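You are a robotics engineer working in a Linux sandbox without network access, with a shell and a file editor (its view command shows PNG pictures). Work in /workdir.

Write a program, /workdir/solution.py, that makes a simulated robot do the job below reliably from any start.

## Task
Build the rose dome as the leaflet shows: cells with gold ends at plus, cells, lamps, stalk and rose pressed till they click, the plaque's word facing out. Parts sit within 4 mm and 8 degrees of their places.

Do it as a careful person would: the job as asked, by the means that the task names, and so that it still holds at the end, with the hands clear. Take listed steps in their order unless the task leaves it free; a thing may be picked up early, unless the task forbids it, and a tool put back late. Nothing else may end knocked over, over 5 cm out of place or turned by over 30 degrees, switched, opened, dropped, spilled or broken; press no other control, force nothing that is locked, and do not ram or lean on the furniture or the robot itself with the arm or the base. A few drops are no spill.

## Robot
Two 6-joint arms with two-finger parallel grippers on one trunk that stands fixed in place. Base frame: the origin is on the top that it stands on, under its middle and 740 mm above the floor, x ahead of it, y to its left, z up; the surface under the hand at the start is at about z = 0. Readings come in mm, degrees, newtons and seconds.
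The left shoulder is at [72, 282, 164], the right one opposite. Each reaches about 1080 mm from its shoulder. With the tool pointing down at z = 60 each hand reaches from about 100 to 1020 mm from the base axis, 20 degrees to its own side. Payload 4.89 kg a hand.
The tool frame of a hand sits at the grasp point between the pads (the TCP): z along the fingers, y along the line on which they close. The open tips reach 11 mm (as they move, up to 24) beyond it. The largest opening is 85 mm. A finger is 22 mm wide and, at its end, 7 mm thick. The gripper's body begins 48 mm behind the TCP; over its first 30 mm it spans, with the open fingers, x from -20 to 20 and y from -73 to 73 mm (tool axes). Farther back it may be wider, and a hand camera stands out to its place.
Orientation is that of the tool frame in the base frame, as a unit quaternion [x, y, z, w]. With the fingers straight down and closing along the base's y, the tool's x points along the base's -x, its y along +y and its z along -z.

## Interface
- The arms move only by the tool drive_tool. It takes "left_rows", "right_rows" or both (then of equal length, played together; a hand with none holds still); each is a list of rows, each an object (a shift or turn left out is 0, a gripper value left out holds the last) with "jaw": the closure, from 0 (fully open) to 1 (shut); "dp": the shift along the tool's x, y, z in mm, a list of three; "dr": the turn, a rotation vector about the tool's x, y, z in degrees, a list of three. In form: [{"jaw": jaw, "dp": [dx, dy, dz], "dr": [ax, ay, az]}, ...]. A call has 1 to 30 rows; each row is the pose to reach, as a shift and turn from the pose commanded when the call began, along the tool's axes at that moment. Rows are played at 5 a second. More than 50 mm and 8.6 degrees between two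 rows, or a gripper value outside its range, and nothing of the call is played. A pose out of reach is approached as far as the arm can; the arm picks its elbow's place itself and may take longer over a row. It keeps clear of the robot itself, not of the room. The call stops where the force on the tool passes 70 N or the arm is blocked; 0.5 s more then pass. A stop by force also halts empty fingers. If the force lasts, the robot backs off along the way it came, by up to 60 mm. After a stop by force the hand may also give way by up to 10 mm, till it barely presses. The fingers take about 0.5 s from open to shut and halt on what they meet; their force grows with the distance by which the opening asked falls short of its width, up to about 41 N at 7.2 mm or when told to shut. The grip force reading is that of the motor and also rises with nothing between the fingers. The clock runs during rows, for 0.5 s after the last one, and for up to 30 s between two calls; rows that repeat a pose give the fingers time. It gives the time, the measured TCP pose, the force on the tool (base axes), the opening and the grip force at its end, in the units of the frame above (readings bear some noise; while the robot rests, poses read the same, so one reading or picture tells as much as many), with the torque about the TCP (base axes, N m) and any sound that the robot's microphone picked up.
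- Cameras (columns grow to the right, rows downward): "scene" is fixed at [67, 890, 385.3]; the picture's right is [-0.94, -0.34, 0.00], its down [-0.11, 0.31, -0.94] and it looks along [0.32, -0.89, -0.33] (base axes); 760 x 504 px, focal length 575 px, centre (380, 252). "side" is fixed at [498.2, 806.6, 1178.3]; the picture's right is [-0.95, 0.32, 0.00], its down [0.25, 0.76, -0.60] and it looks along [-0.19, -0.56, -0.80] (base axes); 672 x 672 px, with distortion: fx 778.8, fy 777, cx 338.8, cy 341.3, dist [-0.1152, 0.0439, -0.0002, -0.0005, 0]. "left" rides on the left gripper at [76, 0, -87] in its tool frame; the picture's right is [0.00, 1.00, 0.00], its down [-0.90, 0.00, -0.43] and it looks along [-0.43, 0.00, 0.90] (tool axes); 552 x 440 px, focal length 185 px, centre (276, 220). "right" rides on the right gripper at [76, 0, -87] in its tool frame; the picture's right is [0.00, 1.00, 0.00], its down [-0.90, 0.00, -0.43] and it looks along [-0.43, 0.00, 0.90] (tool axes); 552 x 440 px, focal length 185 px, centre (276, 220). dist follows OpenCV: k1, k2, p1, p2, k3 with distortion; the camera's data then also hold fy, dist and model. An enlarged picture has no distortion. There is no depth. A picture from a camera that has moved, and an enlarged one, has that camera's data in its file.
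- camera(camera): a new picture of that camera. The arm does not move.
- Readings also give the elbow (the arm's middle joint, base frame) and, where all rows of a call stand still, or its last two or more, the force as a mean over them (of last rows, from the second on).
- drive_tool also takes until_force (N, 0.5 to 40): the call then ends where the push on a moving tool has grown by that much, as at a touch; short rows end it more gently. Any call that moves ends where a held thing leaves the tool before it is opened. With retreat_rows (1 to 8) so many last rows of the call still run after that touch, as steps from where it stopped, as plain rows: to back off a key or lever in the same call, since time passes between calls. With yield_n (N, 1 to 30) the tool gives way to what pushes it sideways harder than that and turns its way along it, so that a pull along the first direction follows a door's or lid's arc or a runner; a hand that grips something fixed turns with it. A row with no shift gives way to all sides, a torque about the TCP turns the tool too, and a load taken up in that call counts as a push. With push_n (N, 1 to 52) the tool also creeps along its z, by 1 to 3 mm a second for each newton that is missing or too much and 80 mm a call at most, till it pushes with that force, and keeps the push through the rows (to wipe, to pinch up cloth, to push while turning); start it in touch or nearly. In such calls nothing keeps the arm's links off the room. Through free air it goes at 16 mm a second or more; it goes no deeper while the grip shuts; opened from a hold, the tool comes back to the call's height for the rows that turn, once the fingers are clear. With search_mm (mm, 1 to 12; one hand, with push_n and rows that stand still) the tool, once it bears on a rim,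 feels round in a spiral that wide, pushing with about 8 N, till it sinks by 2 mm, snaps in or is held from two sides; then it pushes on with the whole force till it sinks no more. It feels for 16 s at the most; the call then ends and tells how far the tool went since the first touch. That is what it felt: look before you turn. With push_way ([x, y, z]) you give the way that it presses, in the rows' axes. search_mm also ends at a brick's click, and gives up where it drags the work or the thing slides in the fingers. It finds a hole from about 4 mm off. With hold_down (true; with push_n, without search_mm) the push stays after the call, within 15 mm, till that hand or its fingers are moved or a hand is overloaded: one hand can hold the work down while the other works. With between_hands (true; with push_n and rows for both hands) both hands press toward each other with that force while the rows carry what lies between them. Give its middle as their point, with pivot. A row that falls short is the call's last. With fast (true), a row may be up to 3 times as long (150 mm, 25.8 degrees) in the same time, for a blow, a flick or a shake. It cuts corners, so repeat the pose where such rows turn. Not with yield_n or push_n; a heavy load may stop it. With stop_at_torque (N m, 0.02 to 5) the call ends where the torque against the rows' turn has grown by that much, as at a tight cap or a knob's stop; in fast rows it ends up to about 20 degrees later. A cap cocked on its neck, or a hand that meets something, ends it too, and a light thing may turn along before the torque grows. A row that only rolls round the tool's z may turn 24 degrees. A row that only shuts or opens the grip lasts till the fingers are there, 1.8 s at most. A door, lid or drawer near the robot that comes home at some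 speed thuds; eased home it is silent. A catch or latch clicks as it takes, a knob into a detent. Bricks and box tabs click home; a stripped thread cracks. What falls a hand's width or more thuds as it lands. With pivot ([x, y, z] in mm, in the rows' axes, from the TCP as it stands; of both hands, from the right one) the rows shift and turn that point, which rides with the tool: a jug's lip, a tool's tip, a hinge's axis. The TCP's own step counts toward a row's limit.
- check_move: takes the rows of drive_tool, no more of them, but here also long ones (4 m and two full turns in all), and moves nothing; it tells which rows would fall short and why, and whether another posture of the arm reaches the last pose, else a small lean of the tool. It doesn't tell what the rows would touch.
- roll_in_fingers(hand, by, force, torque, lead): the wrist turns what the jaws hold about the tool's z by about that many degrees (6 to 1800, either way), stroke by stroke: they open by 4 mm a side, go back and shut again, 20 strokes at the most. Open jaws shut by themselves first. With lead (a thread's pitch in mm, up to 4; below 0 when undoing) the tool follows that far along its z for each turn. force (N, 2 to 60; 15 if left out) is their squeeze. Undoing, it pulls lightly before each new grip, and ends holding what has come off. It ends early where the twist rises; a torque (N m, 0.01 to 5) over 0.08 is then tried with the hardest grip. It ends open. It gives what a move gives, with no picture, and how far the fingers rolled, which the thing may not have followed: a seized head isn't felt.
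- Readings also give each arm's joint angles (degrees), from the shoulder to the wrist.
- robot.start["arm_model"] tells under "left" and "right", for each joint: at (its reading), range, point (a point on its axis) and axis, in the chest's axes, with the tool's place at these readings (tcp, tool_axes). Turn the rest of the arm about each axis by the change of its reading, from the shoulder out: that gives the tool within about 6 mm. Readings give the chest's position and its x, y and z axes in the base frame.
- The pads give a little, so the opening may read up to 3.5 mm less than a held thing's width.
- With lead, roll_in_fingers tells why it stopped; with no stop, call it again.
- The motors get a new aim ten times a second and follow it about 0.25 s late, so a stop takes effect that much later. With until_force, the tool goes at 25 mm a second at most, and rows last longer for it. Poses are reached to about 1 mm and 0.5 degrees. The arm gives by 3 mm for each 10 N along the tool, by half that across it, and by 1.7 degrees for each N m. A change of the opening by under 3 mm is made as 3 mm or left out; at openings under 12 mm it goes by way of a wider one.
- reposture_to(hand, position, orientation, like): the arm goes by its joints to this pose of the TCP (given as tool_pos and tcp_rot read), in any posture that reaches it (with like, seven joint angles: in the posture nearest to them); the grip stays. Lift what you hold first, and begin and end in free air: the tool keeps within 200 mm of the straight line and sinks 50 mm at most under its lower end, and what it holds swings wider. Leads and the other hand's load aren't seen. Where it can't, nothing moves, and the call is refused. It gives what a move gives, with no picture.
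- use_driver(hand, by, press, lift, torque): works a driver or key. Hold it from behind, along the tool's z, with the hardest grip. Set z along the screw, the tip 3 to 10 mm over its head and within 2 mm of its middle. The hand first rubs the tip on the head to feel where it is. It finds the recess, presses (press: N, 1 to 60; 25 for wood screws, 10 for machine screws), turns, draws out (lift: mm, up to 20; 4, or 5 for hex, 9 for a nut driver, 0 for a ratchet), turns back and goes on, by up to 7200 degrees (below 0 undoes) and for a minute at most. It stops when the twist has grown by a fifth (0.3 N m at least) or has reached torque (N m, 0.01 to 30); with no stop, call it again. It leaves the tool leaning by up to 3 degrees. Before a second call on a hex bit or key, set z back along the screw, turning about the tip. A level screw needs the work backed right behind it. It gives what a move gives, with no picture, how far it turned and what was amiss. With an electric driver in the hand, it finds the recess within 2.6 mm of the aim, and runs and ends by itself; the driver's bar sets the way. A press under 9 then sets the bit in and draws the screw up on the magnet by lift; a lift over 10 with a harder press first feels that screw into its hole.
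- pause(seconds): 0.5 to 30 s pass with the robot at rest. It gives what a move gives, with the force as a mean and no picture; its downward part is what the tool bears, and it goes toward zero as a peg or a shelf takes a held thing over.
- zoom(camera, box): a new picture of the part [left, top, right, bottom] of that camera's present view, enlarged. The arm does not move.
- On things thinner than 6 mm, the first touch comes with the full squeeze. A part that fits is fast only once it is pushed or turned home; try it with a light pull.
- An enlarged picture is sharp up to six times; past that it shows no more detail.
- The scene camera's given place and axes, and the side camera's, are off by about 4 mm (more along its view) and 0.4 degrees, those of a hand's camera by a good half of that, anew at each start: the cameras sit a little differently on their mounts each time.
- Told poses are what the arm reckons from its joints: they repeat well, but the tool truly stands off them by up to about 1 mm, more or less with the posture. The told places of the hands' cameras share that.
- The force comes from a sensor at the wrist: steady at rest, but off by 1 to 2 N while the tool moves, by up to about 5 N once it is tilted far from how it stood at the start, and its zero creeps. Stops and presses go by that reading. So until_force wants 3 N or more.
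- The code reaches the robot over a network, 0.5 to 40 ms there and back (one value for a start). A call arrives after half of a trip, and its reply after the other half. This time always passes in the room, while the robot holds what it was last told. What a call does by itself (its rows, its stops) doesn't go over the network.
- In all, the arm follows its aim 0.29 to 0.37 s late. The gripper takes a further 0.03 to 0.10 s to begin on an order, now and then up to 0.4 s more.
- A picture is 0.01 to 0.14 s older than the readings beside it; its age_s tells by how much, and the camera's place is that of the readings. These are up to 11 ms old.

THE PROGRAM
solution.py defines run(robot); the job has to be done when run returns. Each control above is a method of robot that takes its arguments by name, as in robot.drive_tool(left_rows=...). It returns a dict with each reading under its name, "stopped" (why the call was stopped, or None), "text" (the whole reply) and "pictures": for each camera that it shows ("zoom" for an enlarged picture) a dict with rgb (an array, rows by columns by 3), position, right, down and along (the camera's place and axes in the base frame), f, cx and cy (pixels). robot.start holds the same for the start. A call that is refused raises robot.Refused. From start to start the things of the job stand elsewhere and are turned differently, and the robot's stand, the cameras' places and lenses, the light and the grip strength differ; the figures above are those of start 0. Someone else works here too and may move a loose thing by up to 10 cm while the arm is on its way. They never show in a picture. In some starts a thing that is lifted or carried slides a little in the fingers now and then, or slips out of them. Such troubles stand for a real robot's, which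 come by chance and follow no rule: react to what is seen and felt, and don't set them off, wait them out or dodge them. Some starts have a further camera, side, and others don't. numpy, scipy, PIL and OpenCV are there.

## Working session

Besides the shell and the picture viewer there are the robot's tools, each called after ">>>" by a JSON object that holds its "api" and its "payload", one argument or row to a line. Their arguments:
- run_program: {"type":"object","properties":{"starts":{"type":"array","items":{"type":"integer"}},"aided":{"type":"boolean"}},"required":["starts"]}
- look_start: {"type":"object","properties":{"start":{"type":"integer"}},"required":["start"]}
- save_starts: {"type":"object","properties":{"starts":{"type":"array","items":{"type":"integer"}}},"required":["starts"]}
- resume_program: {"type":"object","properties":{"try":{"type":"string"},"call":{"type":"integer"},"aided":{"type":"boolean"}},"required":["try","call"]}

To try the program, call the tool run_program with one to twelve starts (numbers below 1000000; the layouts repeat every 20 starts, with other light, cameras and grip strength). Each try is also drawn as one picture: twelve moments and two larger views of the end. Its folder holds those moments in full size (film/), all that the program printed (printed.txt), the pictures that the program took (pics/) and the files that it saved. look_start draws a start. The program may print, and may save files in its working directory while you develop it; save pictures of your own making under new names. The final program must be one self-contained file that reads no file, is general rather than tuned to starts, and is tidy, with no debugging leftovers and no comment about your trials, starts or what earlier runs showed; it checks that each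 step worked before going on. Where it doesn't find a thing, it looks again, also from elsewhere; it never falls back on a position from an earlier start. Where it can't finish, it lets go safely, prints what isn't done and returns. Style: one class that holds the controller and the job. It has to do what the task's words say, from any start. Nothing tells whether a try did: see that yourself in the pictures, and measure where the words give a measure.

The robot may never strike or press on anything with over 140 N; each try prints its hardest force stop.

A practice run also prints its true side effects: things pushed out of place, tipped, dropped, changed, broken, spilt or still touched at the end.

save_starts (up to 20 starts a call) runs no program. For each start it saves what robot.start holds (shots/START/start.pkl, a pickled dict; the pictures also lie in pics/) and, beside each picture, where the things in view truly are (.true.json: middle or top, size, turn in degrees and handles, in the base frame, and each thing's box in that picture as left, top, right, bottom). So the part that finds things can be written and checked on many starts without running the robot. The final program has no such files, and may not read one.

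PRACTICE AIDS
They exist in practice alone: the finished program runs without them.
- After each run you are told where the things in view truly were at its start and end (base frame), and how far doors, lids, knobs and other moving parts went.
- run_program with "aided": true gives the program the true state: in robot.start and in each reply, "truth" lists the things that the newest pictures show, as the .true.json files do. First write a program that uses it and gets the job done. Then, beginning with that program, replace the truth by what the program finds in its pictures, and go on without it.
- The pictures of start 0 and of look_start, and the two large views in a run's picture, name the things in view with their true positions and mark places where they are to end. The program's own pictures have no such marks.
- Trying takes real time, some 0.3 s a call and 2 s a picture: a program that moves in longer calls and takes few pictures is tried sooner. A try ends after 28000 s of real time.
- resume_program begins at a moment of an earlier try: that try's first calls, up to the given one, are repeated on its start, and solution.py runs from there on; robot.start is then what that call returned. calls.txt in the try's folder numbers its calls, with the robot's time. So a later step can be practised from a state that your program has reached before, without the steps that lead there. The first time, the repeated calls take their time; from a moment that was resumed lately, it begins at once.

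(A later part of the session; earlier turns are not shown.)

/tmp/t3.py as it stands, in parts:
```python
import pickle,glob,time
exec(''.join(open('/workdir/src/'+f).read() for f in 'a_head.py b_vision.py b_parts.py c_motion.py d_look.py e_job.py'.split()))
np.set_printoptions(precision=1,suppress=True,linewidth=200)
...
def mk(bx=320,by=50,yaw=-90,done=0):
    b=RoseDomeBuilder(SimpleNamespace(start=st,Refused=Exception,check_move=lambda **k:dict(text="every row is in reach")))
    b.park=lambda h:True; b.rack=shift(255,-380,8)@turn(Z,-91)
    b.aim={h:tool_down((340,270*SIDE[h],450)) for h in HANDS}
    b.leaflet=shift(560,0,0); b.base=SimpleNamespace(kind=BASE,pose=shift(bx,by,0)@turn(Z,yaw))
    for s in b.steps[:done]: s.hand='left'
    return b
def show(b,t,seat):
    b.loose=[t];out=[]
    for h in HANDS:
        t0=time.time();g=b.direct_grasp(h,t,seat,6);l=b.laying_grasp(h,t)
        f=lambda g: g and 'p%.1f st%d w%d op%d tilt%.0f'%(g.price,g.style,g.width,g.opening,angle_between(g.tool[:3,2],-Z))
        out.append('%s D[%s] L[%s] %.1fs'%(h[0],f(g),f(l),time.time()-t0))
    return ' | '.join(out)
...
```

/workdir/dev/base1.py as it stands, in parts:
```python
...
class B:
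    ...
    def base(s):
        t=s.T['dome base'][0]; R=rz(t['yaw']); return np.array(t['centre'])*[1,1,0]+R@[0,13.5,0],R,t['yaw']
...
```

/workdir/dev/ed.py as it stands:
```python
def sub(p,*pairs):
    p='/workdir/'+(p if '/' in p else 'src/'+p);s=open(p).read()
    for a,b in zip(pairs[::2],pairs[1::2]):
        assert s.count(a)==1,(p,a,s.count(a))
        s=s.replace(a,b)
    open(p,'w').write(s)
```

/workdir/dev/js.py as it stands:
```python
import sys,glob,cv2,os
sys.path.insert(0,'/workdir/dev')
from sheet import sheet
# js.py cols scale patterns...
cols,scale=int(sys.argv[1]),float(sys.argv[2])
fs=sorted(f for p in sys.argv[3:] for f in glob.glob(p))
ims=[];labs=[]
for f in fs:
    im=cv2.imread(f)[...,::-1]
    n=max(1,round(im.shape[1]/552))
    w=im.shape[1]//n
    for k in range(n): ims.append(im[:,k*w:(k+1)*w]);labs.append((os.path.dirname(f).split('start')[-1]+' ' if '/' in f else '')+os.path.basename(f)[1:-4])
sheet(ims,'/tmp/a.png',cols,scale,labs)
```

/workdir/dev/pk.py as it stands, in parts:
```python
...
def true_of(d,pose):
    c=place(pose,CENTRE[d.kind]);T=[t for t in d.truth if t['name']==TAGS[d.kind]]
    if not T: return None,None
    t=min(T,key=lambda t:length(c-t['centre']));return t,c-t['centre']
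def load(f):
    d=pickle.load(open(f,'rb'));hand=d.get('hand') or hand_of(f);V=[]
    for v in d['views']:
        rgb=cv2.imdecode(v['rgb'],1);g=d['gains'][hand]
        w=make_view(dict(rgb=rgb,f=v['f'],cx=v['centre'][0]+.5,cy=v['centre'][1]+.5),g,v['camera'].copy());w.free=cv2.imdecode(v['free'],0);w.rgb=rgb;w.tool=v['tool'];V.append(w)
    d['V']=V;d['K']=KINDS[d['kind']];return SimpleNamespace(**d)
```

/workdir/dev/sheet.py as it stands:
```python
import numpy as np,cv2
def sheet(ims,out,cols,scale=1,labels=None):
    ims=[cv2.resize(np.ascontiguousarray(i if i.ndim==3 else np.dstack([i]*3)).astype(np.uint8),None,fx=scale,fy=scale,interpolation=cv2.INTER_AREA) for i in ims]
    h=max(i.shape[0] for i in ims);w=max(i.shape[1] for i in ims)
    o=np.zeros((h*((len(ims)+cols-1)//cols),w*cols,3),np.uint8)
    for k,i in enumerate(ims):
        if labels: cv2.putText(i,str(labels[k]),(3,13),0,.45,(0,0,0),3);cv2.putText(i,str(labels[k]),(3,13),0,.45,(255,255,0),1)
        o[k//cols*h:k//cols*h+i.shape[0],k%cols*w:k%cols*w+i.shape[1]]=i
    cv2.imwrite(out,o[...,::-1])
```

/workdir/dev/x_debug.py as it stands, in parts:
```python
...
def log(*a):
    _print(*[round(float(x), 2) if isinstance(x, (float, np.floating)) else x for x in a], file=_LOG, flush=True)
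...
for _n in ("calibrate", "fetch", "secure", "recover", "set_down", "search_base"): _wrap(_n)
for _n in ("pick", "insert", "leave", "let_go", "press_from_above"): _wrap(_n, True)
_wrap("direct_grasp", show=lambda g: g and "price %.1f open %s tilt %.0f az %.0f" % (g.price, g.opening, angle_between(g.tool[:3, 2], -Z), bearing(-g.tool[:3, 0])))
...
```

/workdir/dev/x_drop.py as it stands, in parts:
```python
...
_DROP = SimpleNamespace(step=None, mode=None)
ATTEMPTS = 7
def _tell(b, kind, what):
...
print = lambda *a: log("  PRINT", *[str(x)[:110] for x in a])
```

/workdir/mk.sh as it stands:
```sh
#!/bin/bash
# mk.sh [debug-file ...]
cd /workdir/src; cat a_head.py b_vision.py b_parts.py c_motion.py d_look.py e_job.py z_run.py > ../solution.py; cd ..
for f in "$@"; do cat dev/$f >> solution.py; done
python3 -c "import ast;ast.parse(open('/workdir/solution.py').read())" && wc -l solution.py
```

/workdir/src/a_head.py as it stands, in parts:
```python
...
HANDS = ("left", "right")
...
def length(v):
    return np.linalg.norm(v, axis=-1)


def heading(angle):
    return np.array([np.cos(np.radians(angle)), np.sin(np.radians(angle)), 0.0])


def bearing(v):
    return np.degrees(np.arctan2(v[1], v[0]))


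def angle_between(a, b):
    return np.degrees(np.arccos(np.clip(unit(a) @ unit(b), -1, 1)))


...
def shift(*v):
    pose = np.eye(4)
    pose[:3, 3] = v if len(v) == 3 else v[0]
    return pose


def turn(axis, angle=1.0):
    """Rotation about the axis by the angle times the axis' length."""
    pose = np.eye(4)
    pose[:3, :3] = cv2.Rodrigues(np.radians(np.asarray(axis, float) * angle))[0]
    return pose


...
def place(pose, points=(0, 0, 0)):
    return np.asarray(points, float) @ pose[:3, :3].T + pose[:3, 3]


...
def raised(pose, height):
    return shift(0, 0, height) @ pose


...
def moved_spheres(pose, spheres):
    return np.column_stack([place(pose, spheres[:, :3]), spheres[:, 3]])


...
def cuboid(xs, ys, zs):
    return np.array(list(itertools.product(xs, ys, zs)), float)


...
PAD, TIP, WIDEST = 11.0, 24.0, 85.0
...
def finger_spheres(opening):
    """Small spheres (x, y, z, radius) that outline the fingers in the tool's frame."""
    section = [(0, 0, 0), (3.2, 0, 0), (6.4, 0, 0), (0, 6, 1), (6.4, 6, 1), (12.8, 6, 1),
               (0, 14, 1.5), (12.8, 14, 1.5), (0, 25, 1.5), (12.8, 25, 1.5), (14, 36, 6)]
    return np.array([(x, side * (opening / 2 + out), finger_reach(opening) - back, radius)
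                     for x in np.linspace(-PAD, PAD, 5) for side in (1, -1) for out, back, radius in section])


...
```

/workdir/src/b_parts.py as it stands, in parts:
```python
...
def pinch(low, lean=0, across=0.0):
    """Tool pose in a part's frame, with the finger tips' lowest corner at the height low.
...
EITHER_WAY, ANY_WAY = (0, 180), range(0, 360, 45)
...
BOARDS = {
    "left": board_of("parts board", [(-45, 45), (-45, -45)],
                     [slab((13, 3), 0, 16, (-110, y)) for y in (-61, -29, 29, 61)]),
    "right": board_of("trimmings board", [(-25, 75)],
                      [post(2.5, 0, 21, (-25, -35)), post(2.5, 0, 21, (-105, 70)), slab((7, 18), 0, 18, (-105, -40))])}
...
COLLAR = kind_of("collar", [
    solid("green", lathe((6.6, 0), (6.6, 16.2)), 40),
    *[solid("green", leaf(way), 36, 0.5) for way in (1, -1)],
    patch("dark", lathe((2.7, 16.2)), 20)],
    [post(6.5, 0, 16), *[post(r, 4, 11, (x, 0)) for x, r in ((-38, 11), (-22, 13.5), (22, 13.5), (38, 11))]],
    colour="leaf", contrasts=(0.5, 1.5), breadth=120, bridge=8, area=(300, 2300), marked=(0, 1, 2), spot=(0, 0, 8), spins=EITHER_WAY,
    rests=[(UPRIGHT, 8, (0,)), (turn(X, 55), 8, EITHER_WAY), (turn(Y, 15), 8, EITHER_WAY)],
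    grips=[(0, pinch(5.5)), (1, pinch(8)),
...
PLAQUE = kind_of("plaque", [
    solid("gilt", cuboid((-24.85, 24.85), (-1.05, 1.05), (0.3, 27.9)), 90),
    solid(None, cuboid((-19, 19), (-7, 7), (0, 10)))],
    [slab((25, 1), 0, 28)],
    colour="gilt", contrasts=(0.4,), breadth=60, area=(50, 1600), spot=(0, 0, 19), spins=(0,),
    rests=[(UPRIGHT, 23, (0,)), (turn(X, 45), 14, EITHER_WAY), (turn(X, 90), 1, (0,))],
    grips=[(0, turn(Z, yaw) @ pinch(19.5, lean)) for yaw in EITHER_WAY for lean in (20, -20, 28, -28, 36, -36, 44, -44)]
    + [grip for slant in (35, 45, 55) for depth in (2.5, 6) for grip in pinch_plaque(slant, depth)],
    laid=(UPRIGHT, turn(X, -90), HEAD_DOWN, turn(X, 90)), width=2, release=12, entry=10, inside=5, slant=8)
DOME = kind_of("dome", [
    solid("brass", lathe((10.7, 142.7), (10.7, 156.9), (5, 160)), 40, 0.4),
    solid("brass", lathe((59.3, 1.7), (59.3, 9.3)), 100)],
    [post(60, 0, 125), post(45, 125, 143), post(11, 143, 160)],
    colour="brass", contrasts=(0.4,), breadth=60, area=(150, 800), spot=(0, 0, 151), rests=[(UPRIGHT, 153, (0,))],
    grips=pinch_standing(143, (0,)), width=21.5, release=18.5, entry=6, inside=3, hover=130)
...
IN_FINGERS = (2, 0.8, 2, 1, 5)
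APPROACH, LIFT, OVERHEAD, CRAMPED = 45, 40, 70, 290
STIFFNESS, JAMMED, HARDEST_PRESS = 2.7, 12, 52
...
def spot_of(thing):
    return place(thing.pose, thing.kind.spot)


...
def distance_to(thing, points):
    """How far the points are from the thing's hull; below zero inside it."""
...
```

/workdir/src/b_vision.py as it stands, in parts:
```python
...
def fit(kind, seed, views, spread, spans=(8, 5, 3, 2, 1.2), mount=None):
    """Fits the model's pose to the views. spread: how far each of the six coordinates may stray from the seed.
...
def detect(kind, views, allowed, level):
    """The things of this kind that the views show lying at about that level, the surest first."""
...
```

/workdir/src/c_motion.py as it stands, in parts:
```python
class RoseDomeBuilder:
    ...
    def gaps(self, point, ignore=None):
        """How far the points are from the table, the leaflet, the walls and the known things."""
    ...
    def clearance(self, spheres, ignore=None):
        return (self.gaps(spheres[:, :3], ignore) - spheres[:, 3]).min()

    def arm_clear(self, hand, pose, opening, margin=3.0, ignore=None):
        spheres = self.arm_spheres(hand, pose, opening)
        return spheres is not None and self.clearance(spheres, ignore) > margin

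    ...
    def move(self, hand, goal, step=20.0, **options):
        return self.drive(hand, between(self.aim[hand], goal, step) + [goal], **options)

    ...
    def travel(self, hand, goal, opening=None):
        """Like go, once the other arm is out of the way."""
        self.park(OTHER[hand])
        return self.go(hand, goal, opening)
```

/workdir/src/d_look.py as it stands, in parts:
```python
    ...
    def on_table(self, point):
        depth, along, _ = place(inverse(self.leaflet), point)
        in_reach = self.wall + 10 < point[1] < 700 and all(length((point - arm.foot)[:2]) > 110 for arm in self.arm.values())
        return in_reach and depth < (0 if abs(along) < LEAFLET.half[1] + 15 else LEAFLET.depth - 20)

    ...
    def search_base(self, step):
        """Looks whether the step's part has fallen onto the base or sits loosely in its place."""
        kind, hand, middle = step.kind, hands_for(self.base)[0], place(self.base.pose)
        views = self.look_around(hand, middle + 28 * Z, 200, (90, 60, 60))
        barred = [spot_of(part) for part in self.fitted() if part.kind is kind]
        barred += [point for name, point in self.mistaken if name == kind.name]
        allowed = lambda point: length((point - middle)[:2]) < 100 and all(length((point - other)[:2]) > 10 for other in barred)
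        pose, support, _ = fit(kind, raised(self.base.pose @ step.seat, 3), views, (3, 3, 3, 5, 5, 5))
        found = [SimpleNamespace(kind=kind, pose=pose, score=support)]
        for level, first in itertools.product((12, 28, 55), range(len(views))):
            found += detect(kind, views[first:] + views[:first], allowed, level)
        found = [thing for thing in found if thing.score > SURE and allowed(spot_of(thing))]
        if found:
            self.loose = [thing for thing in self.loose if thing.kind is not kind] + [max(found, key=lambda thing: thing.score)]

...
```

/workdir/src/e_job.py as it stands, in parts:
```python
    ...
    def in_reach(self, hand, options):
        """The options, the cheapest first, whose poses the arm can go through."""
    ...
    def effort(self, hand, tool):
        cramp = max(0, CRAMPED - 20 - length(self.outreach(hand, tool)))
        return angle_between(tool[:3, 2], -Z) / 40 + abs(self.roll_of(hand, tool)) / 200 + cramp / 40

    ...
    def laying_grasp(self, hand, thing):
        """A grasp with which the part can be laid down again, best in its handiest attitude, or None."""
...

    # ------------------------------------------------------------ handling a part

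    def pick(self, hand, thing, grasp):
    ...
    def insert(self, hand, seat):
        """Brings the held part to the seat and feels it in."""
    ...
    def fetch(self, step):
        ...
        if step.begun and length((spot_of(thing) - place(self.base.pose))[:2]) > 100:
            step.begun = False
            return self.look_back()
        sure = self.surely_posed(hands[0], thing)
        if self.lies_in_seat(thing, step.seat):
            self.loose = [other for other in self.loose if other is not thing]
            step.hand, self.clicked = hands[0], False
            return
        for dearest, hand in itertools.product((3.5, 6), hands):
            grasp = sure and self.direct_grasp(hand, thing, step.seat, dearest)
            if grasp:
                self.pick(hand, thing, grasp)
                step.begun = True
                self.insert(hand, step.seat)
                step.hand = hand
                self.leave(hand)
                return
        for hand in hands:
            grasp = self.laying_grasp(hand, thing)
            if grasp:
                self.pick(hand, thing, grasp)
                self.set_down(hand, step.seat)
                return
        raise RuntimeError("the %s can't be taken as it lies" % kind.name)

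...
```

```bash
cd /workdir; awk '/fetch plaque/{f=1} /fetch dome/{f=0} f' runs/049_start122/log.txt | grep -v -E "check:|update_things|^  -> [a-z]+\[|refit_base|search_base|direct_grasp|examine" | cut -c1-150 | head -90
```

```text
#1135 t1467 r1259 fetch plaque
  #1157 read_word plaque sup 0.99 moved [-0.1  0.4  0.1] [ 0.4  0.  -0. ] [ 255.1 -220.6   21.1] err [ 0.1 -0.6 -0.9] tilt 0.4/0 dyaw 0.1
  #1157 read_word plaque sup 0.91 moved [-0.1  0.   0.1] [0.1 0.  0. ] [ 254.9 -220.6   21.1] err [-0.1 -0.6 -0.9] tilt 0.7/0 dyaw 0.1
  -> price 2.7 open 14 tilt 20 az 90
#1159 t1494 r1280 pick right plaque plaque
    #1161 r [ 255.3 -197.1   95.1] F [-1.4  1.7 -1.5] w 13.7 0.1  
  #1162 pick plaque sup 0.91 moved [-0.1  0.4  0.1] [-0.1 -0.   0.2] [ 255.3 -220.4   21.2] err [ 0.3 -0.4 -0.8] tilt 0.8/0 dyaw 0.3
    #1163 r [ 255.9 -206.1   70.6] F [-1.2  2.  -1.6] w 13.7 0.1  
    #1164 r [ 256.1 -211.7   52.7] F [-1.4  1.7 -1.7] w 13.7 0.1  
    #1165 r [ 256.  -211.6   52.7] F [-1.4  1.8 -1.1] w 2.1 31.8  
    #1166 r [ 255.7 -212.1   92.7] F [-1.3  1.5 -1.9] w 2.1 31.5  
#1166 t1508 r1290 insert right 
    #1169 r [ 269.9 -142.   106.1] F [-1.6  1.5 -1.7] w 0.0 29.9  stopped in row 4 (right hand): the held thing left the tool; the commanded pose is n
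  !! insert the right hand was stopped: stopped in row 4 (right hand): the held thing left the tool; the commanded pose is now the measured one
  !! fetch the right hand was stopped: stopped in row 4 (right hand): the held thing left the tool; the commanded pose is now the measured one
  PRINT Trying again: the right hand was stopped: stopped in row 4 (right hand): the held thing left the tool; the commanded pose is
#1169 t1510 r1292 recover plaque
#1171 t1513 r1294 fetch plaque
#1211 t1562 r1327 fetch plaque
  #1229 read_word plaque sup 0.94 moved [ 0. -1. -0.] [-0.1  0.1 -0. ] [ 277.7 -211.2   10.1] err [-0.3 -0.2  1.1] tilt 90.3/90 dyaw 0.3
  #1229 read_word plaque sup 0.79 moved [ 0.  -0.2 -0. ] [-0.4  0.   0.1] [ 277.7 -211.1    9.2] err [-0.3 -0.1  0.2] tilt 90.6/90 dyaw 0.4
#1232 t1587 r1344 pick left plaque plaque
    #1234 l [ 234.1 -214.2   68. ] F [ 0.6 -2.  -1.9] w 61.9 0.0  
    #1235 l [ 234.1 -214.1   67.9] F [ 0.6 -2.  -2.2] w 61.9 0.0  
    #1236 l [ 239.4 -213.6   68. ] F [-0.3 -1.7 -2.4] w 61.9 0.0  
  #1237 pick plaque sup 0.74 moved [-0.8 -0.6  0.2] [ 0.  -0.3 -0.1] [ 277.8 -210.2    9.8] err [-0.2  0.8  0.8] tilt 90.6/90 dyaw 0.7
    #1238 l [ 254.6 -212.6   45. ] F [ 0.8 -2.  -1.8] w 61.9 0.1  
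    #1239 l [ 264.3 -211.5   31.3] F [ 0.3 -2.2 -2.2] w 61.9 0.0  
    #1240 l [ 264.1 -211.6   31.8] F [ 1.5 -1.9  1.1] w 50.0 37.9  
    #1241 l [ 264.5 -211.3   70.8] F [ 0.8 -2.1 -2.9] w 50.0 37.4  
#1241 t1604 r1356 set_down left 
    #1245 l [419.6 161.   51.8] F [-2.  -3.3  0.4] w 0.0 29.9  stopped in row 3 (left hand): the held thing left the tool; the commanded pose is now t
  !! set_down the left hand was stopped: stopped in row 3 (left hand): the held thing left the tool; the commanded pose is now the measured one
  !! fetch the left hand was stopped: stopped in row 3 (left hand): the held thing left the tool; the commanded pose is now the measured one
  PRINT Trying again: the left hand was stopped: stopped in row 3 (left hand): the held thing left the tool; the commanded pose is n
#1245 t1614 r1369 recover plaque
#1247 t1618 r1371 fetch plaque
  #1265 read_word plaque sup 0.97 moved [ 0.4 -0.6  0.1] [-0.1 -0.  -0. ] [419.2 175.8   2.1] err [0.2 0.8 1.1] tilt 90.0/90 dyaw 0.2
  #1265 read_word plaque sup 0.92 moved [ 0.1 -0.   0. ] [0.1 0.  0. ] [419.  175.7   1.6] err [-0.   0.7  0.6] tilt 89.8/90 dyaw 0.1
  -> price 4.3 open 62 tilt 55 az 95
#1267 t1637 r1385 pick left plaque plaque
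    #1269 l [414.3 234.1  45.3] F [ 2.4  3.2 -5.6] w 62.3 0.0  
    #1270 l [414.3 234.1  45.4] F [ 2.5  3.1 -5.7] w 62.3 0.1  
  #1271 pick plaque sup 0.99 moved [-0.8 -0.5  0.3] [-0.1  0.1 -0. ] [418.1 176.    2. ] err [-0.9  1.   1. ] tilt 89.9/90 dyaw 0.1
    #1272 l [414.5 211.3  31.3] F [ 2.4  4.5 -5.6] w 62.3 0.2  
    #1273 l [417.2 197.3  20.7] F [ 2.2  4.2 -5.8] w 62.3 0.1  
    #1274 l [417.1 197.4  21. ] F [ 1.6  3.9 -1.6] w 50.0 37.7  
    #1275 l [416.9 197.2  60.6] F [ 1.9  3.8 -6.9] w 50.0 38.0  
#1275 t1653 r1394 insert left 
    #1278 l [190.7 122.4 210.5] F [ 1.4 -1.3 -2.7] w 50.0 37.2  
    #1279 l [190.6 123.8 142.3] F [ 1.3 -1.8 -2.2] w 50.0 38.0  
    #1282 l [190.4 122.   72.3] F [ 1.2 -0.8 -2.4] w 50.0 37.7  
    #1284 l [192.1 123.5  72.4] F [ 1.  -1.5 -2.7] w 50.0 37.8  
    #1285 l [192.1 123.5  72.4] F [ 1.  -1.7 -2.4] w 64.0 0.0  
  @@ DROP hover plaque ['[ -0.2 -77.4  24.3] r77 tilt 45']
  !! insert let fall on purpose: plaque
  !! fetch let fall on purpose: plaque
  PRINT Trying again: let fall on purpose: plaque
#1289 t1666 r1411 recover plaque
#1291 t1673 r1412 fetch plaque
  #1318 read_word plaque sup 0.93 moved [ 0.6 -0.3  0.3] [ 0.3 -0.3  0.4] [216.2 119.1  25.3] err [0.2 0.1 1.3] tilt 46.7/45 dyaw -0.4
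  #1318 read_word plaque sup 0.78 moved [ 0.3  0.4 -0. ] [ 0.9 -0.7 -0.1] [216.4 119.4  24.6] err [0.4 0.4 0.6] tilt 46.2/45 dyaw -0.5
#1339 t1712 r1441 pick left plaque plaque
    #1341 l [207.6 123.4  94.2] F [ 0.9 -0.5  0. ] w 61.9 0.0  
  #1342 pick plaque sup 0.91 moved [-0.4 -0.7 -0.2] [-0.   0.2 -0.1] [215.9 120.   25. ] err [-0.1  1.   1. ] tilt 46.2/45 dyaw -0.7
    #1343 l [208.2 122.2  66.3] F [ 0.9 -0.8 -0.4] w 61.9 0.1  
    #1344 l [211.8 121.3  50. ] F [ 0.6 -0.5 -0.1] w 61.9 0.0  
    #1345 l [211.9 121.1  50.2] F [ 0.6 -0.6 -0.1] w 50.0 37.8  
    #1346 l [211.7 121.1  89.5] F [ 0.8 -0.8 -1.3] w 50.0 37.6  
#1346 t1729 r1451 set_down left 
    #1352 l [420.1 189.9  23.7] F [ 2.1  2.4 -2.5] w 50.0 38.0  TOUCH
#1352 t1743 r1467 let_go left 
    #1353 l [420.1 189.8  23.7] F [ 2.   2.4 -2.6] w 50.0 38.0  
    #1354 l [420.1 189.8  23.7] F [ 2.   2.4 -3.1] w 60.0 0.0  
    #1355 l [419.6 215.2  60.9] F [ 1.9  2.4 -3.9] w 60.0 0.2  
#1355 t1748 r1470 fetch plaque
#1379 t1775 r1488 fetch plaque
  #1397 read_word plaque sup 0.95 moved [ 0.  -0.7 -0.3] [-0.1 -0.1  0. ] [420.5 175.1   2. ] err [0.5 0.1 1. ] tilt 89.1/90 dyaw -0.4
  #1397 read_word plaque sup 0.88 moved [-0.  -0.1 -0.2] [-0.2 -0.  -0.2] [420.5 175.2   1.4] err [0.5 0.2 0.4] tilt 89.2/90 dyaw -0.5
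  -> price 4.3 open 62 tilt 54 az 90
#1399 t1796 r1502 pick left plaque plaque
    #1401 l [420.8 232.8  46.4] F [ 2.7  3.3 -5.6] w 61.9 0.1  
  #1402 pick plaque sup 0.97 moved [-1.2 -0.7  0. ] [-0.1  0.1  0. ] [419.3 175.2   2.1] err [-0.7  0.2  1.1] tilt 89.3/90 dyaw -0.5
    #1403 l [420.1 211.2  30.9] F [ 2.5  3.8 -5.7] w 61.9 0.0  
    #1404 l [419.  195.7  21.6] F [ 2.6  4.2 -5.5] w 61.9 0.1  
    #1405 l [419.6 196.5  24.7] F [ 2.   3.6 -3.3] w 0.0 6.8  stopped in row 4 (left hand): the held thing left the tool; the commanded pose is now th
  !! pick the left hand was stopped: stopped in row 4 (left hand): the held thing left the tool; the commanded pose is now the measured one
  !! fetch the left hand was stopped: stopped in row 4 (left hand): the held thing left the tool; the commanded pose is now the measured one
  PRINT Trying again: the left hand was stopped: stopped in row 4 (left hand): the held thing left the tool; the commanded pose is n
#1405 t1809 r1510 recover plaque
```

```bash
cd /workdir; for s in 121 123; do echo == $s; grep -B9 "left the tool" runs/049_start$s/log.txt | grep -v -E "check:|!!|PRINT|direct_grasp" | cut -c1-150 | head -24; done
```

```text
== 121
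  #1430 read_word plaque sup 0.93 moved [ 0.1  0.1 -0.1] [0.1 0.  0. ] [ 263.6 -264.8   21.8] err [ 0.6  0.2 -0.2] tilt 0.6/0 dyaw 0.2
  -> price 3.2 open 14 tilt 20 az 88
#1432 t1753 r1430 pick right plaque plaque
    #1434 r [ 263.4 -241.2   95.9] F [ 2.4  2.2 -0.7] w 13.9 0.0  
  #1435 pick plaque sup 0.91 moved [ 0.2 -0.2  0.1] [ 0.  0. -0.] [ 263.4 -265.    22. ] err [ 0.4  0.  -0. ] tilt 0.6/0 dyaw 0.2
    #1436 r [ 264.  -251.    70.8] F [ 2.   2.1 -0.5] w 13.9 0.1  
    #1437 r [ 263.5 -256.2   53.7] F [ 2.   2.2 -0.6] w 13.9 0.1  
    #1438 r [ 263.4 -256.2   53.7] F [ 1.7  2.3 -0.8] w 2.0 36.7  
    #1439 r [ 263.3 -256.1   93.6] F [ 2.   2.1 -1.3] w 0.0 34.5  stopped in row 8 (right hand): the held thing left the tool; the commanded pose is n
== 123
  #1545 read_word plaque sup 0.94 moved [-0.2  0.  -0. ] [ 0.   0.1 -0.1] [ 255.1 -269.9   21.9] err [ 0.1  0.1 -0.1] tilt 0.6/0 dyaw 0.0
  -> price 3.0 open 14 tilt 20 az -90
#1547 t1873 r1528 pick right plaque plaque
    #1549 r [ 254.3 -247.    96.1] F [0.6 0.6 0.1] w 14.1 0.1  
  #1550 pick plaque sup 0.89 moved [-0.1 -0.   0. ] [-0.1 -0.  -0. ] [ 255.1 -269.8   22. ] err [ 0.1  0.2 -0. ] tilt 0.4/0 dyaw -0.0
    #1551 r [ 254.8 -254.5   70.9] F [ 0.5  0.7 -0.1] w 14.1 0.2  
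    #1552 r [ 254.7 -261.7   54. ] F [0.3 1.4 0.2] w 14.1 0.0  
    #1553 r [ 254.7 -261.7   54. ] F [0.7 1.4 0.3] w 2.1 27.6  
    #1554 r [ 254.7 -261.5   81.5] F [0.2 0.5 0.5] w 0.0 25.8  stopped in row 5 (right hand): the held thing left the tool; the commanded pose is now 
--
  -> price 3.0 open 14 tilt 20 az -89
#1591 t1923 r1561 pick right plaque plaque
    #1593 r [ 259.8 -245.9   95.8] F [0.3 0.5 0.5] w 14.1 0.1  
  #1594 pick plaque sup 0.85 moved [-0.  -0.5 -0. ] [ 0.  -0.   0.8] [ 255.4 -269.9   21.8] err [-0.6  0.1 -0.2] tilt 3.0/3 dyaw 0.9
    #1595 r [ 258.1 -255.6   69.7] F [0.5 1.4 0.6] w 14.1 0.0  
    #1596 r [ 256.7 -261.6   54. ] F [1.1 0.4 0.5] w 14.1 0.0  
    #1597 r [ 256.8 -261.5   54. ] F [1.8 0.4 0.5] w 2.1 27.3  
    #1598 r [ 256.5 -261.6   93.8] F [0.7 0.7 0. ] w 2.1 27.2  
#1598 t1935 r1568 insert right 
    #1601 r [ 285.4 -196.7  108.6] F [ 0.3  0.7 -0.1] w 0.0 27.5  stopped in row 5 (right hand): the held thing left the tool; the commanded pose is n
```

```bash
cd /workdir; python3 - <<'EOF'
import glob,re,collections
P=collections.Counter();S=collections.Counter();per=collections.defaultdict(list)
for f in sorted(glob.glob('runs/0[345]*/log.txt')):
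    k=None;n=0
    for l in open(f):
        m=re.match(r'#\d+ t(\d+) r\d+ pick \w+ (\w+)',l)
        if m: k=m[2];P[k]+=1;n+=1;t=m[1]
        if l.startswith('    #') and 'left the tool' in l: S[k]+=1;per[f[5:-8]].append((k,n,t))
    if f[5:-8] in per: per[f[5:-8]].append(n)
print({k:(S[k],P[k]) for k in P});print(len(glob.glob('runs/0[345]*/log.txt')))
for k,v in per.items(): print(k,v)
EOF
```

```text
{'cell': (3, 116), 'deck': (2, 74), 'lamp': (2, 157), 'stalk': (1, 48), 'collar': (0, 42), 'rose': (0, 53), 'plaque': (7, 57), 'dome': (1, 45)}
51
031_start7 [('cell', 2, '170'), 8]
035_start46 [('dome', 10, '772'), 11]
035_start51 [('cell', 1, '90'), 1]
041_start62 [('lamp', 6, '408'), 13]
041_start63 [('cell', 2, '185'), 13]
041_start68 [('deck', 3, '258'), ('deck', 4, '294'), ('lamp', 6, '403'), 7]
045_start81 [('stalk', 12, '842'), ('plaque', 19, '1341'), 26]
049_start121 [('plaque', 17, '1753'), 19]
049_start122 [('plaque', 19, '1494'), ('plaque', 20, '1587'), ('plaque', 23, '1796'), 24]
049_start123 [('plaque', 19, '1873'), ('plaque', 20, '1923'), 25]
```

```bash
cd /workdir; python3 - <<'EOF'
import glob,re,collections,numpy as np
N=collections.Counter()
for f in sorted(glob.glob('runs/04*/log.txt')):
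    k=None;first=False;out=[]
    for l in open(f):
        m=re.match(r'#\d+ t(\d+) r\d+ pick \w+ (\w+)',l)
        if m: k=m[2];first=True;t=m[1]
        m=re.match(r'  #\d+ check_grip (\w+) sup (\S+) moved \[(.*?)\] \[(.*?)\]',l)
        if m and first:
            first=False;a=np.array(m[3].split(),float);r=np.array(m[4].split(),float);N[k]+=1
            if np.linalg.norm(a)>2 or np.linalg.norm(r)>4: out.append('%s t%s %s %s'%(k,t,a.tolist(),r.tolist()))
    if out: print(f[5:-8],'; '.join(out))
print(N)
EOF
grep -h -A12 "pick right plaque" runs/048*/log.txt | grep -E "w [12]\.[0-9] " | cut -c1-90 | awk 'NR%4==1'
```

```text
040_start52 collar t574 [0.2, -0.4, 0.4] [-0.1, 5.3, 0.0]
049_start121 collar t1540 [-0.7, 0.1, 0.9] [-0.0, 0.1, 5.3]
049_start123 collar t1233 [0.2, 0.2, -0.6] [-0.0, 2.1, 3.9]
Counter({'lamp': 61, 'cell': 55, 'deck': 44, 'stalk': 28, 'rose': 28, 'collar': 26, 'plaque': 23, 'dome': 23})
    #501 r [ 258.9 -212.    53.9] F [ 0.5 -0.7  0.3] w 2.0 31.3  
    #501 r [ 231.3 -297.3   53.4] F [-0.1  0.3  1.1] w 2.0 25.5  
    #503 r [ 255.5 -367.4   53. ] F [-0.3  1.4  1.3] w 2.0 18.3  
    #511 r [451.3 -91.5  82.7] F [-0.8  1.2 -0.5] w 2.0 18.6  
    #688 r [354.1  -2.   81.3] F [-0.1 -0.5 -0.9] w 2.0 31.5  
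    #498 r [253.7  28.5  81. ] F [ 0.6 -0.4  1.3] w 1.9 27.7  
    #525 r [162.5  54.6 151.6] F [-0.8  0.1 -1.9] w 1.9 34.7  
    #725 r [159.   52.8 194.2] F [-0.5 -0.1 -2.2] w 1.9 34.6  
```

```bash
cd /workdir; a=$(ls runs/049_start121/v*examine_plaque* | tail -1); b=$(ls runs/049_start122/v*examine_collar* | tail -1); c=$(ls runs/049_start123/v*search_base_rose* | tail -1);  echo $a $b $c; python3 dev/js.py 3 0.6 $a $b $c; awk '/DROP rim plaque/{f=1} f' runs/049_start121/log.txt | sed -n 5,26p | cut -c1-150
```

```text
runs/049_start121/v1642_examine_plaque.jpg runs/049_start122/v0966_examine_collar.jpg runs/049_start123/v1515_search_base_rose.jpg
#1498 t1834 r1493 recover plaque
#1500 t1841 r1496 fetch plaque
#1508 t1850 r1501 update_things left 
  -> dome[ 471 -268  158]0.62 plaque[413  74  19]0.78
#1508 t1850 r1502 search_base plaque
  #1517 search_base plaque sup 0.31 moved [-1.1 -1.  -0.5] [-1.3  5.6  1. ] [420.9  81.7  22.3] err [ 4.9  1.7 -1.7] tilt 6.8/58 dyaw -2.0
  #1526 examine plaque sup 0.62 moved [-0.3 -0.2 -0.2] [-1.7  0.7 -0.8] [416.2  79.9  24.9] err [ 0.2 -0.1  0.9] tilt 58.3/58 dyaw -179.9
  #1526 examine plaque sup 0.67 moved [-0.  0.  0.] [ 0. -0.  0.] [416.3  79.7  23.9] err [ 0.3 -0.3 -0.1] tilt 120.8/58 dyaw 0.1
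  #1529 read_word plaque sup 0.96 moved [-0.1 -0.6 -0.4] [-0.2 -0.   0.2] [416.1  79.8  24.6] err [ 0.1 -0.2  0.6] tilt 121.1/58 dyaw -179.9
  #1529 read_word plaque sup 0.74 moved [-0.1 -0.3 -0.2] [-0.2  0.1  0. ] [416.2  79.8  24.2] err [ 0.2 -0.2  0.2] tilt 121.0/58 dyaw -179.9
#1529 t1878 r1520 direct_grasp left plaque  
#1529 t1878 r1520 direct_grasp right plaque  
#1529 t1878 r1520 direct_grasp left plaque  6
#1529 t1878 r1520 direct_grasp right plaque  6
  !! fetch the plaque can't be taken as it lies
  PRINT Trying again: the plaque can't be taken as it lies
#1529 t1878 r1521 recover plaque
#1531 t1883 r1523 fetch plaque
#1537 t1887 r1527 update_things left 
  -> dome[ 471 -268  158]0.62 plaque[413  75  19]0.76
#1537 t1887 r1527 search_base plaque
  #1546 search_base plaque sup 0.28 moved [-0.4 -1.1  0. ] [-0.6  3.2  1.8] [421.1  82.   22.8] err [ 5.1  2.  -1.2] tilt 4.5/58 dyaw -1.1
```

View /tmp/a.png

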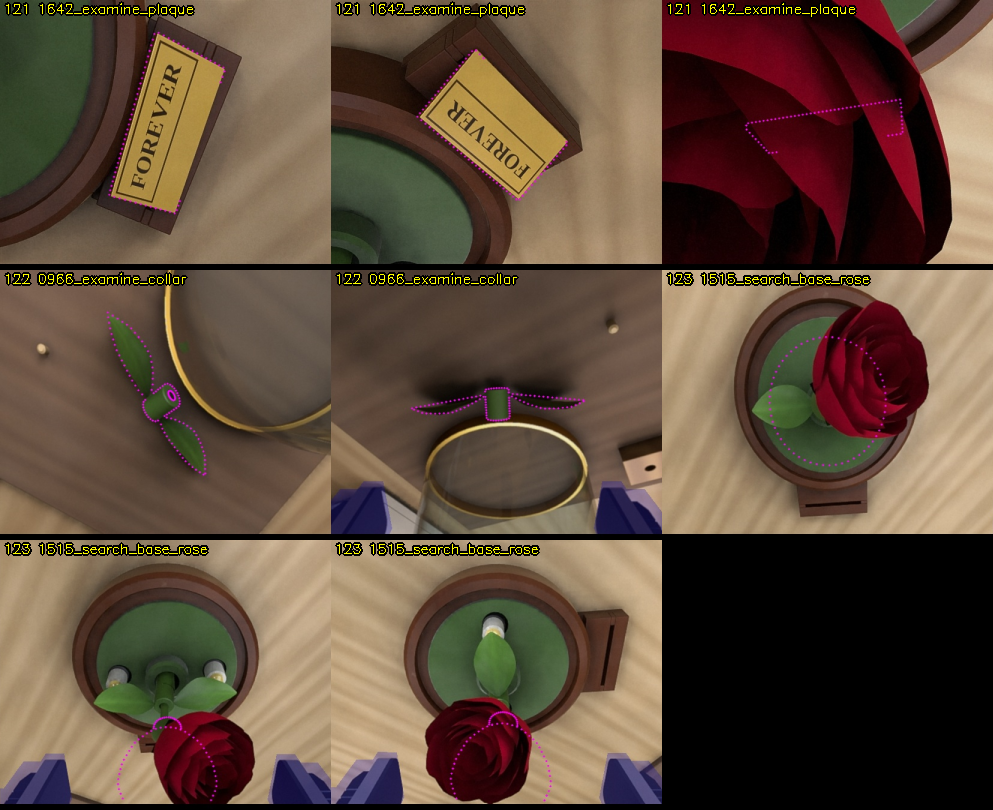

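```bash
cd /workdir; awk '/DROP overhead collar/{f=1} /FAILED/{f=0} f' runs/049_start125/log.txt | grep -E "search_base collar sup|examine|PRINT" | cut -c1-165 | sed 's/moved \[[^]]*\] \[[^]]*\]//' | head -24; grep -E "DROP" runs/049_start12*/log.txt | grep -E "rose|collar|stalk|dome" | cut -d: -f2 | cut -c1-90
```

```text
  PRINT Trying again: let fall on purpose: collar
  #818 search_base collar sup 0.2  [313.6 -63.5  65. ] err [  2.6   0.5 -32. ] tilt 5.6/28 dyaw 1.6
  #845 search_base collar sup 0.21  [313.5 -63.7  65.3] err [  2.5   0.3 -31.7] tilt 6.0/28 dyaw 2.1
  #872 search_base collar sup 0.22  [313.6 -63.6  64.9] err [  2.6   0.4 -32.1] tilt 5.6/28 dyaw 1.9
  #894 examine collar sup 0.0  [ 98.  226.9  12.6] err [-213.   290.9  -84.4] tilt 12.8/28 dyaw -24.9
  PRINT Trying again: the collar is not where it seemed to be
  #921 search_base collar sup 0.21  [313.5 -63.7  65.5] err [  2.5   0.3 -31.5] tilt 6.1/28 dyaw 1.9
  #948 search_base collar sup 0.24  [313.4 -63.9  65.8] err [  2.4   0.1 -31.2] tilt 6.6/28 dyaw 1.1
  #961 examine collar sup 0.1  [ 102.6 -223.6    6.8] err [-208.4 -159.6  -90.2] tilt 35.3/28 dyaw -18.5
  PRINT Trying again: the collar is not where it seemed to be
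  #991 search_base collar sup 0.22  [313.3 -63.6  65.1] err [  2.3   0.4 -31.9] tilt 6.3/28 dyaw 1.6
  #1018 search_base collar sup 0.23  [313.5 -63.2  66. ] err [  2.5   0.8 -31. ] tilt 4.1/28 dyaw 2.1
  #1045 search_base collar sup 0.2  [313.4 -63.9  65.6] err [  2.4   0.1 -31.4] tilt 6.6/28 dyaw 1.1
  PRINT Trying again: no collar is to be seen
  #1074 search_base collar sup 0.23  [313.5 -63.9  65.2] err [  2.5   0.1 -31.8] tilt 7.9/28 dyaw 0.8
  #1101 search_base collar sup 0.23  [313.7 -63.6  65.6] err [  2.7   0.4 -31.4] tilt 6.1/28 dyaw 1.8
  #1128 search_base collar sup 0.21  [313.6 -63.9  65.2] err [  2.6   0.1 -31.8] tilt 6.7/28 dyaw 1.6
  PRINT Trying again: no collar is to be seen
  #1157 search_base collar sup 0.21  [313.5 -63.6  65.8] err [  2.5   0.4 -31.2] tilt 6.5/28 dyaw 1.1
  #1184 search_base collar sup 0.19  [312.9 -64.7  66.8] err [  1.9  -0.7 -30.2] tilt 3.9/28 dyaw 0.5
  #1211 search_base collar sup 0.17  [312.8 -64.8  68.5] err [  1.8  -0.8 -28.5] tilt 5.1/28 dyaw 0.8
  PRINT Trying again: no collar is to be seen
  #1240 search_base collar sup 0.21  [313.7 -63.9  65.4] err [  2.7   0.1 -31.6] tilt 4.9/28 dyaw -0.5
  #1267 search_base collar sup 0.2  [313.5 -63.8  65.7] err [  2.5   0.2 -31.3] tilt 5.8/28 dyaw 1.6
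  @@ DROP overhead stalk ['[-0.2  0.4 66.8] r0 tilt 0']
  @@ DROP lift collar ['[-281.4  123.5   16.9] r307 tilt 0']
  @@ DROP carry rose ['[-59.5 169.   27.3] r179 tilt 0']
  @@ DROP hover dome ['[  0.8   1.  103.6] r1 tilt 0']
  @@ DROP lift stalk ['[199.4  79.6  48.3] r215 tilt 0']
  @@ DROP carry collar ['[282.6 164.   17.9] r327 tilt 59']
  @@ DROP rim rose ['[-22.5  25.1  51.7] r34 tilt 85']
  @@ DROP overhead dome ['[  0.4  -1.1 104.3] r1 tilt 0']
  @@ DROP carry stalk ['[   3.4 -109.9   14.3] r110 tilt 72']
  @@ DROP rim collar ['[ 6.7 56.6 35.8] r57 tilt 155']
  @@ DROP hover rose ['[ 11.9   4.  116.6] r13 tilt 32']
  @@ DROP lift dome ['[ -98.1 -437.5   87.7] r448 tilt 0']
  @@ DROP rim stalk ['[  9.2 -17.6  60.3] r20 tilt 49']
  @@ DROP hover collar ['[-14.8  93.5   9.2] r95 tilt 180']
  @@ DROP overhead rose ['[ -3.1 -16.  114.9] r16 tilt 38']
  @@ DROP carry dome ['[188.8 107.6  87.1] r217 tilt 7']
  @@ DROP hover stalk ['[ 1.2  0.2 66.8] r1 tilt 13']
  @@ DROP overhead collar ['[ 0.2  2.1 96.9] r2 tilt 28']
  @@ DROP lift rose ['[-71.7 257.7  26.9] r267 tilt 0']
  @@ DROP rim dome ['[ -0.7  -2.7 108.4] r3 tilt 1']
```

```bash
cd /workdir; for s in 123 124; do awk '/DROP .* collar/{f=1} /fetch rose/{f=0} f' runs/049_start$s/log.txt | grep -E "examine|PRINT|set_down|in_place|check_grip|-> price" | cut -c1-165 | sed 's/moved \[[^]]*\] \[[^]]*\]//' | head -16; echo; done
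```

```text
  PRINT Trying again: let fall on purpose: collar
  #973 examine collar sup 0.59  [228.8 151.7  36. ] err [-0.2 -0.3  0. ] tilt 25.3/155 dyaw -0.0
  #973 examine collar sup 0.62  [229.  151.7  36.2] err [-0.  -0.3  0.2] tilt 26.8/155 dyaw 0.5
  -> price 3.6 open 25 tilt 17 az -100
  #990 check_grip collar sup 0.68  [256.2 103.  119.1] err [0.2 1.  1.1] tilt 2.5/173 dyaw -0.2
  #1004 in_place collar sup 0.66  [256.6 101.3  63.4] err [0.6 0.3 0.4] tilt 1.3/178 dyaw 0.1

  PRINT Trying again: let fall on purpose: collar
  #768 examine collar sup 0.65  [359.8 107.7   8.7] err [-0.2 -0.3 -0.3] tilt 2.0/180 dyaw 0.8
  #768 examine collar sup 0.65  [359.7 107.7   8.7] err [-0.3 -0.3 -0.3] tilt 2.0/180 dyaw 0.8
  -> price 2.3 open 25 tilt 2 az 14
  #785 check_grip collar sup 0.6  [268.8  82.8 118. ] err [ 0.8 -0.2 -0. ] tilt 1.0/178 dyaw 3.0
  #803 in_place collar sup 0.55  [269.6  83.5  63.1] err [-0.4 -0.5  0.1] tilt 0.3/179 dyaw 1.0
```

```bash
cd /workdir; python3 - <<'EOF'
import sys; sys.path.insert(0,'dev')
from ed import sub
sub('b_parts.py',
'(turn(Y, 15), 8, EITHER_WAY)],','(turn(Y, 15), 8, EITHER_WAY),\n           (turn(X, 125), 8, EITHER_WAY), (turn(X, 180), 8, (0,))],',
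'for slant in (35, 45, 55) for depth in (2.5, 6)','for slant in (22, 35, 45, 55) for depth in (3.3, 6)',
'APPROACH, LIFT, OVERHEAD, CRAMPED = 45, 40, 70, 290','APPROACH, LIFT, OVERHEAD, CRAMPED, DRAG = 45, 40, 70, 290, 45')
sub('d_look.py','itertools.product((12, 28, 55), range','itertools.product((12, 28, 55, 88), range')
sub('e_job.py',
'itertools.product((3.5, 6), hands)','itertools.product((3.5, 7), hands)',
'''    # ------------------------------------------------------------ handling a part
''','''    def drags(self, hand, thing):
        """The ways to draw the thing by a finger tip toward the most room."""
        skin, spot = place(thing.pose, thing.kind.skin) + 3 * Z, spot_of(thing)
        plumb = spot + cuboid((0,), (0,), np.arange(0, 60, 0.5))
        top = plumb[distance_to(thing, plumb) < 0.1][-1]

        def room(way):
            pinched = min(self.gaps(skin + share * way, thing).min() for share in (0.2, 0.5, 1))
            return 10 * min(pinched, 0) + self.gaps((spot + way + 50 * Z)[None], thing)[0] + 100 * self.on_table(spot + way)

        way = max((DRAG * heading(bearing(thing.pose[:3, 1]) + yaw) for yaw in range(0, 360, 15)), key=room)
        for yaw, lean in itertools.product(range(0, 360, 30), (0, 15, -15, 30, -30, 45, -45)):
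            tool = shift(top) @ turn(Z, yaw) @ pinch(0, lean, 9 * np.sign(lean))
            poses = [raised(tool, 25), tool, shift(way) @ tool]
            if all(self.arm_clear(hand, pose, 0, ignore=thing) and self.clearance(moved_spheres(pose, finger_spheres(0)), thing) > 0
                   for pose in poses):
                yield SimpleNamespace(price=self.effort(hand, tool), tool=tool, poses=poses, opening=0, way=way)

    # ------------------------------------------------------------ handling a part

    def drag(self, hand, thing):
        """Draws a thing that lies too awkwardly to be taken a little way off; tells whether the hand got at it."""
        drag = next(self.in_reach(hand, self.drags(hand, thing)), None)
        if drag is None or not self.travel(hand, drag.poses[0], drag.opening):
            return False
        self.move(hand, raised(drag.tool, -4), step=1.5, until_force=4)
        self.move(hand, raised(self.aim[hand], -4 / STIFFNESS))
        self.move(hand, shift(drag.way) @ self.aim[hand], step=3, until_force=12)
        self.move(hand, raised(self.aim[hand], LIFT), step=8)
        return True
''',
'''        raise RuntimeError("the %s can't be taken as it lies" % kind.name)''','''        if not any(self.drag(hand, thing) for hand in hands):
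            raise RuntimeError("the %s can't be taken as it lies" % kind.name)''')
EOF
cat > /tmp/t6.py <<'EOF'
exec(open('/tmp/t3.py').read().split("if __name__")[0])
def dr(b,t):
    for h in HANDS:
        t0=time.time();d=next(b.in_reach(h,b.drags(h,t)),None);print('  drag',h,d and (round(d.price,1),d.way,place(d.tool,(0,0,TIP)),round(angle_between(d.tool[:3,2],-Z))),'%.1fs'%(time.time()-t0))
b=mk(341,46,114,done=8);seat=b.steps[8].seat;b.leaflet=shift(540,66,0);b.rack=shift(263,-265,8)@turn(Z,-92)
b.boards={'right':SimpleNamespace(kind=BOARDS['right'],pose=shift(369,-228,0))}
for p in (shift(0.7,-80.9,24.2)@turn(X,-58),shift(0.7,-80.9,24.2)@turn(X,-58)@turn(Z,180),shift(0,-130,1)@turn(X,-90)):
    t=SimpleNamespace(kind=PLAQUE,pose=b.base.pose@p@shift(0,0,-14));print(show(b,t,seat));dr(b,t)
b=mk(291,106,-100,done=6);seat=b.steps[6].seat;b.leaflet=shift(540,57,0)
b.boards={'right':SimpleNamespace(kind=BOARDS['right'],pose=shift(360,-180,0))}
for tilt in (59,-59,180,121):
    t=SimpleNamespace(kind=COLLAR,pose=shift(403,-203,18)@turn(Z,156)@turn(X,tilt)@shift(0,0,-8.5));dome=SimpleNamespace(kind=DOME,pose=shift(432,-133,8))
    b.loose=[t,dome];print(tilt,[b.laying_grasp(h,t) is not None for h in HANDS]);dr(b,t)
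EOF
python3 /tmp/t6.py
cat > /tmp/r5.py <<'EOF'
exec(open('/workdir/dev/pk.py').read())
bad=0;n=0;marg=[]
for f in sorted(glob.glob('/workdir/runs/04*/k*_examine_collar.pkl')):
    d=load(f);T,e=true_of(d,d.pose)
    if T is None or length(e)>20: continue
    c=np.array(T['centre']);level=c[2]-8
    found=detect(COLLAR,d.V,lambda p:length(p-c)<25,level)
    fits=[fit(COLLAR,o,d.V,COLLAR.spread)[:2] for o in [d.seed]+[o.pose for o in found]]
    pose,s=max(fits,key=lambda r:r[1]);tilt=angle_between(pose[:3,2],Z);n+=1
    other=fit(COLLAR,pose@shift(0,0,16.2)@turn(X,180),d.V,COLLAR.spread)[1];marg.append(round(s-other,2))
    if abs(tilt-T['tilt'])>8 or T['tilt']>90: print(f[14:],'tilt %.0f/%d sup %.2f other %.2f'%(tilt,T['tilt'],s,other))
print(n,sorted(marg)[:8])
EOF
python3 /tmp/r5.py
```

```text
l D[None] L[None] 0.2s | r D[None] L[None] 0.4s
  drag left (np.float64(0.5), array([41.1, 18.3,  0. ]), array([402.1,  77.8,  30.7]), 15) 0.3s
  drag right (np.float64(0.4), array([41.1, 18.3,  0. ]), array([403.2,  73.5,  30.7]), 15) 0.3s
l D[None] L[None] 0.2s | r D[None] L[None] 0.4s
  drag left (np.float64(0.5), array([41.1, 18.3,  0. ]), array([402.1,  77.8,  30.7]), 15) 0.3s
  drag right (np.float64(0.4), array([41.1, 18.3,  0. ]), array([403.2,  73.5,  30.7]), 15) 0.3s
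l D[None] L[p10.2 st68 w50 op62 tilt35] 0.2s | r D[None] L[p10.1 st68 w50 op62 tilt35] 0.5s
  drag left (np.float64(0.0), array([ 28.3, -35. ,   0. ]), array([455.2,  96.8,   2. ]), 0) 0.4s
  drag right (np.float64(0.1), array([ 28.3, -35. ,   0. ]), array([455.2,  96.8,   2. ]), 0) 0.4s
59 [False, False]
  drag left (np.float64(1.4), array([-18.3, -41.1,   0. ]), array([ 406. , -197.9,   33. ]), 45) 0.3s
  drag right (np.float64(1.5), array([-18.3, -41.1,   0. ]), array([ 402.8, -197. ,   33. ]), 45) 0.2s
-59 [True, True]
  drag left (np.float64(1.4), array([-18.3, -41.1,   0. ]), array([ 406.4, -197.1,   33. ]), 45) 0.3s
  drag right None 0.1s
180 [False, False]
  drag left (np.float64(1.4), array([-18.3, -41.1,   0. ]), array([ 406.2, -197.5,   34.3]), 45) 0.3s
  drag right (np.float64(1.5), array([-18.3, -41.1,   0. ]), array([ 403. , -196.6,   34.3]), 45) 0.2s
121 [False, False]
  drag left (np.float64(1.4), array([-18.3, -41.1,   0. ]), array([ 406. , -197.9,   33.5]), 45) 0.3s
  drag right (np.float64(1.5), array([-18.3, -41.1,   0. ]), array([ 402.8, -197. ,   33.5]), 45) 0.2s
048_start117/k0569_examine_collar.pkl tilt 118/1 sup 0.23 other 0.17
049_start123/k0973_examine_collar.pkl tilt 155/155 sup 0.80 other 0.62
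049_start124/k0768_examine_collar.pkl tilt 180/180 sup 0.87 other 0.64
53 [0.06, 0.11, 0.12, 0.15, 0.15, 0.17, 0.18, 0.18]
```

```bash
cd /workdir; sed -i 's/for slant in (22, 35, 45, 55)/for slant in (35, 45, 55)/' src/b_parts.py
sed -i 's/^PLAN = .*/PLAN = lambda i, name: _MODES[(i + _N) % 5] if name in ("collar", "rose", "plaque") else None/; s/^ATTEMPTS = 7/ATTEMPTS = 9/' dev/x_drop.py
sed -i 's/for _n in ("pick", "insert", "leave", "let_go", "press_from_above")/for _n in ("pick", "insert", "leave", "let_go", "press_from_above", "drag")/' dev/x_debug.py
cat > dev/ds.sh <<'EOF'
#!/bin/bash
for d in /workdir/runs/$1*; do echo "== ${d##*/}"; grep -E "@@|PRINT| drag (left|right)" $d/log.txt | grep -v -E "on purpose|look back" | sed -E 's/^#[0-9]+ t[0-9]+ r[0-9]+//' | uniq -c | sed 's/  */ /g; s/PRINT Trying again: //; s/stopped: stopped in row.*left the tool.*/SLIP/' | cut -c1-130 | awk '/DROP/{if(d)print d; d=$0; next} /@@ ok/{if(n)print; else c++; n=0; d=""; next} {if(d)print d; d=""; print; n=1} END{print c " clean"}'; done
EOF
chmod +x dev/ds.sh; ./mk.sh x_debug.py x_drop.py; cd /tmp/w_start1 && python3 -c "exec(open('/workdir/solution.py').read())"
```

```text
1729 solution.py
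```

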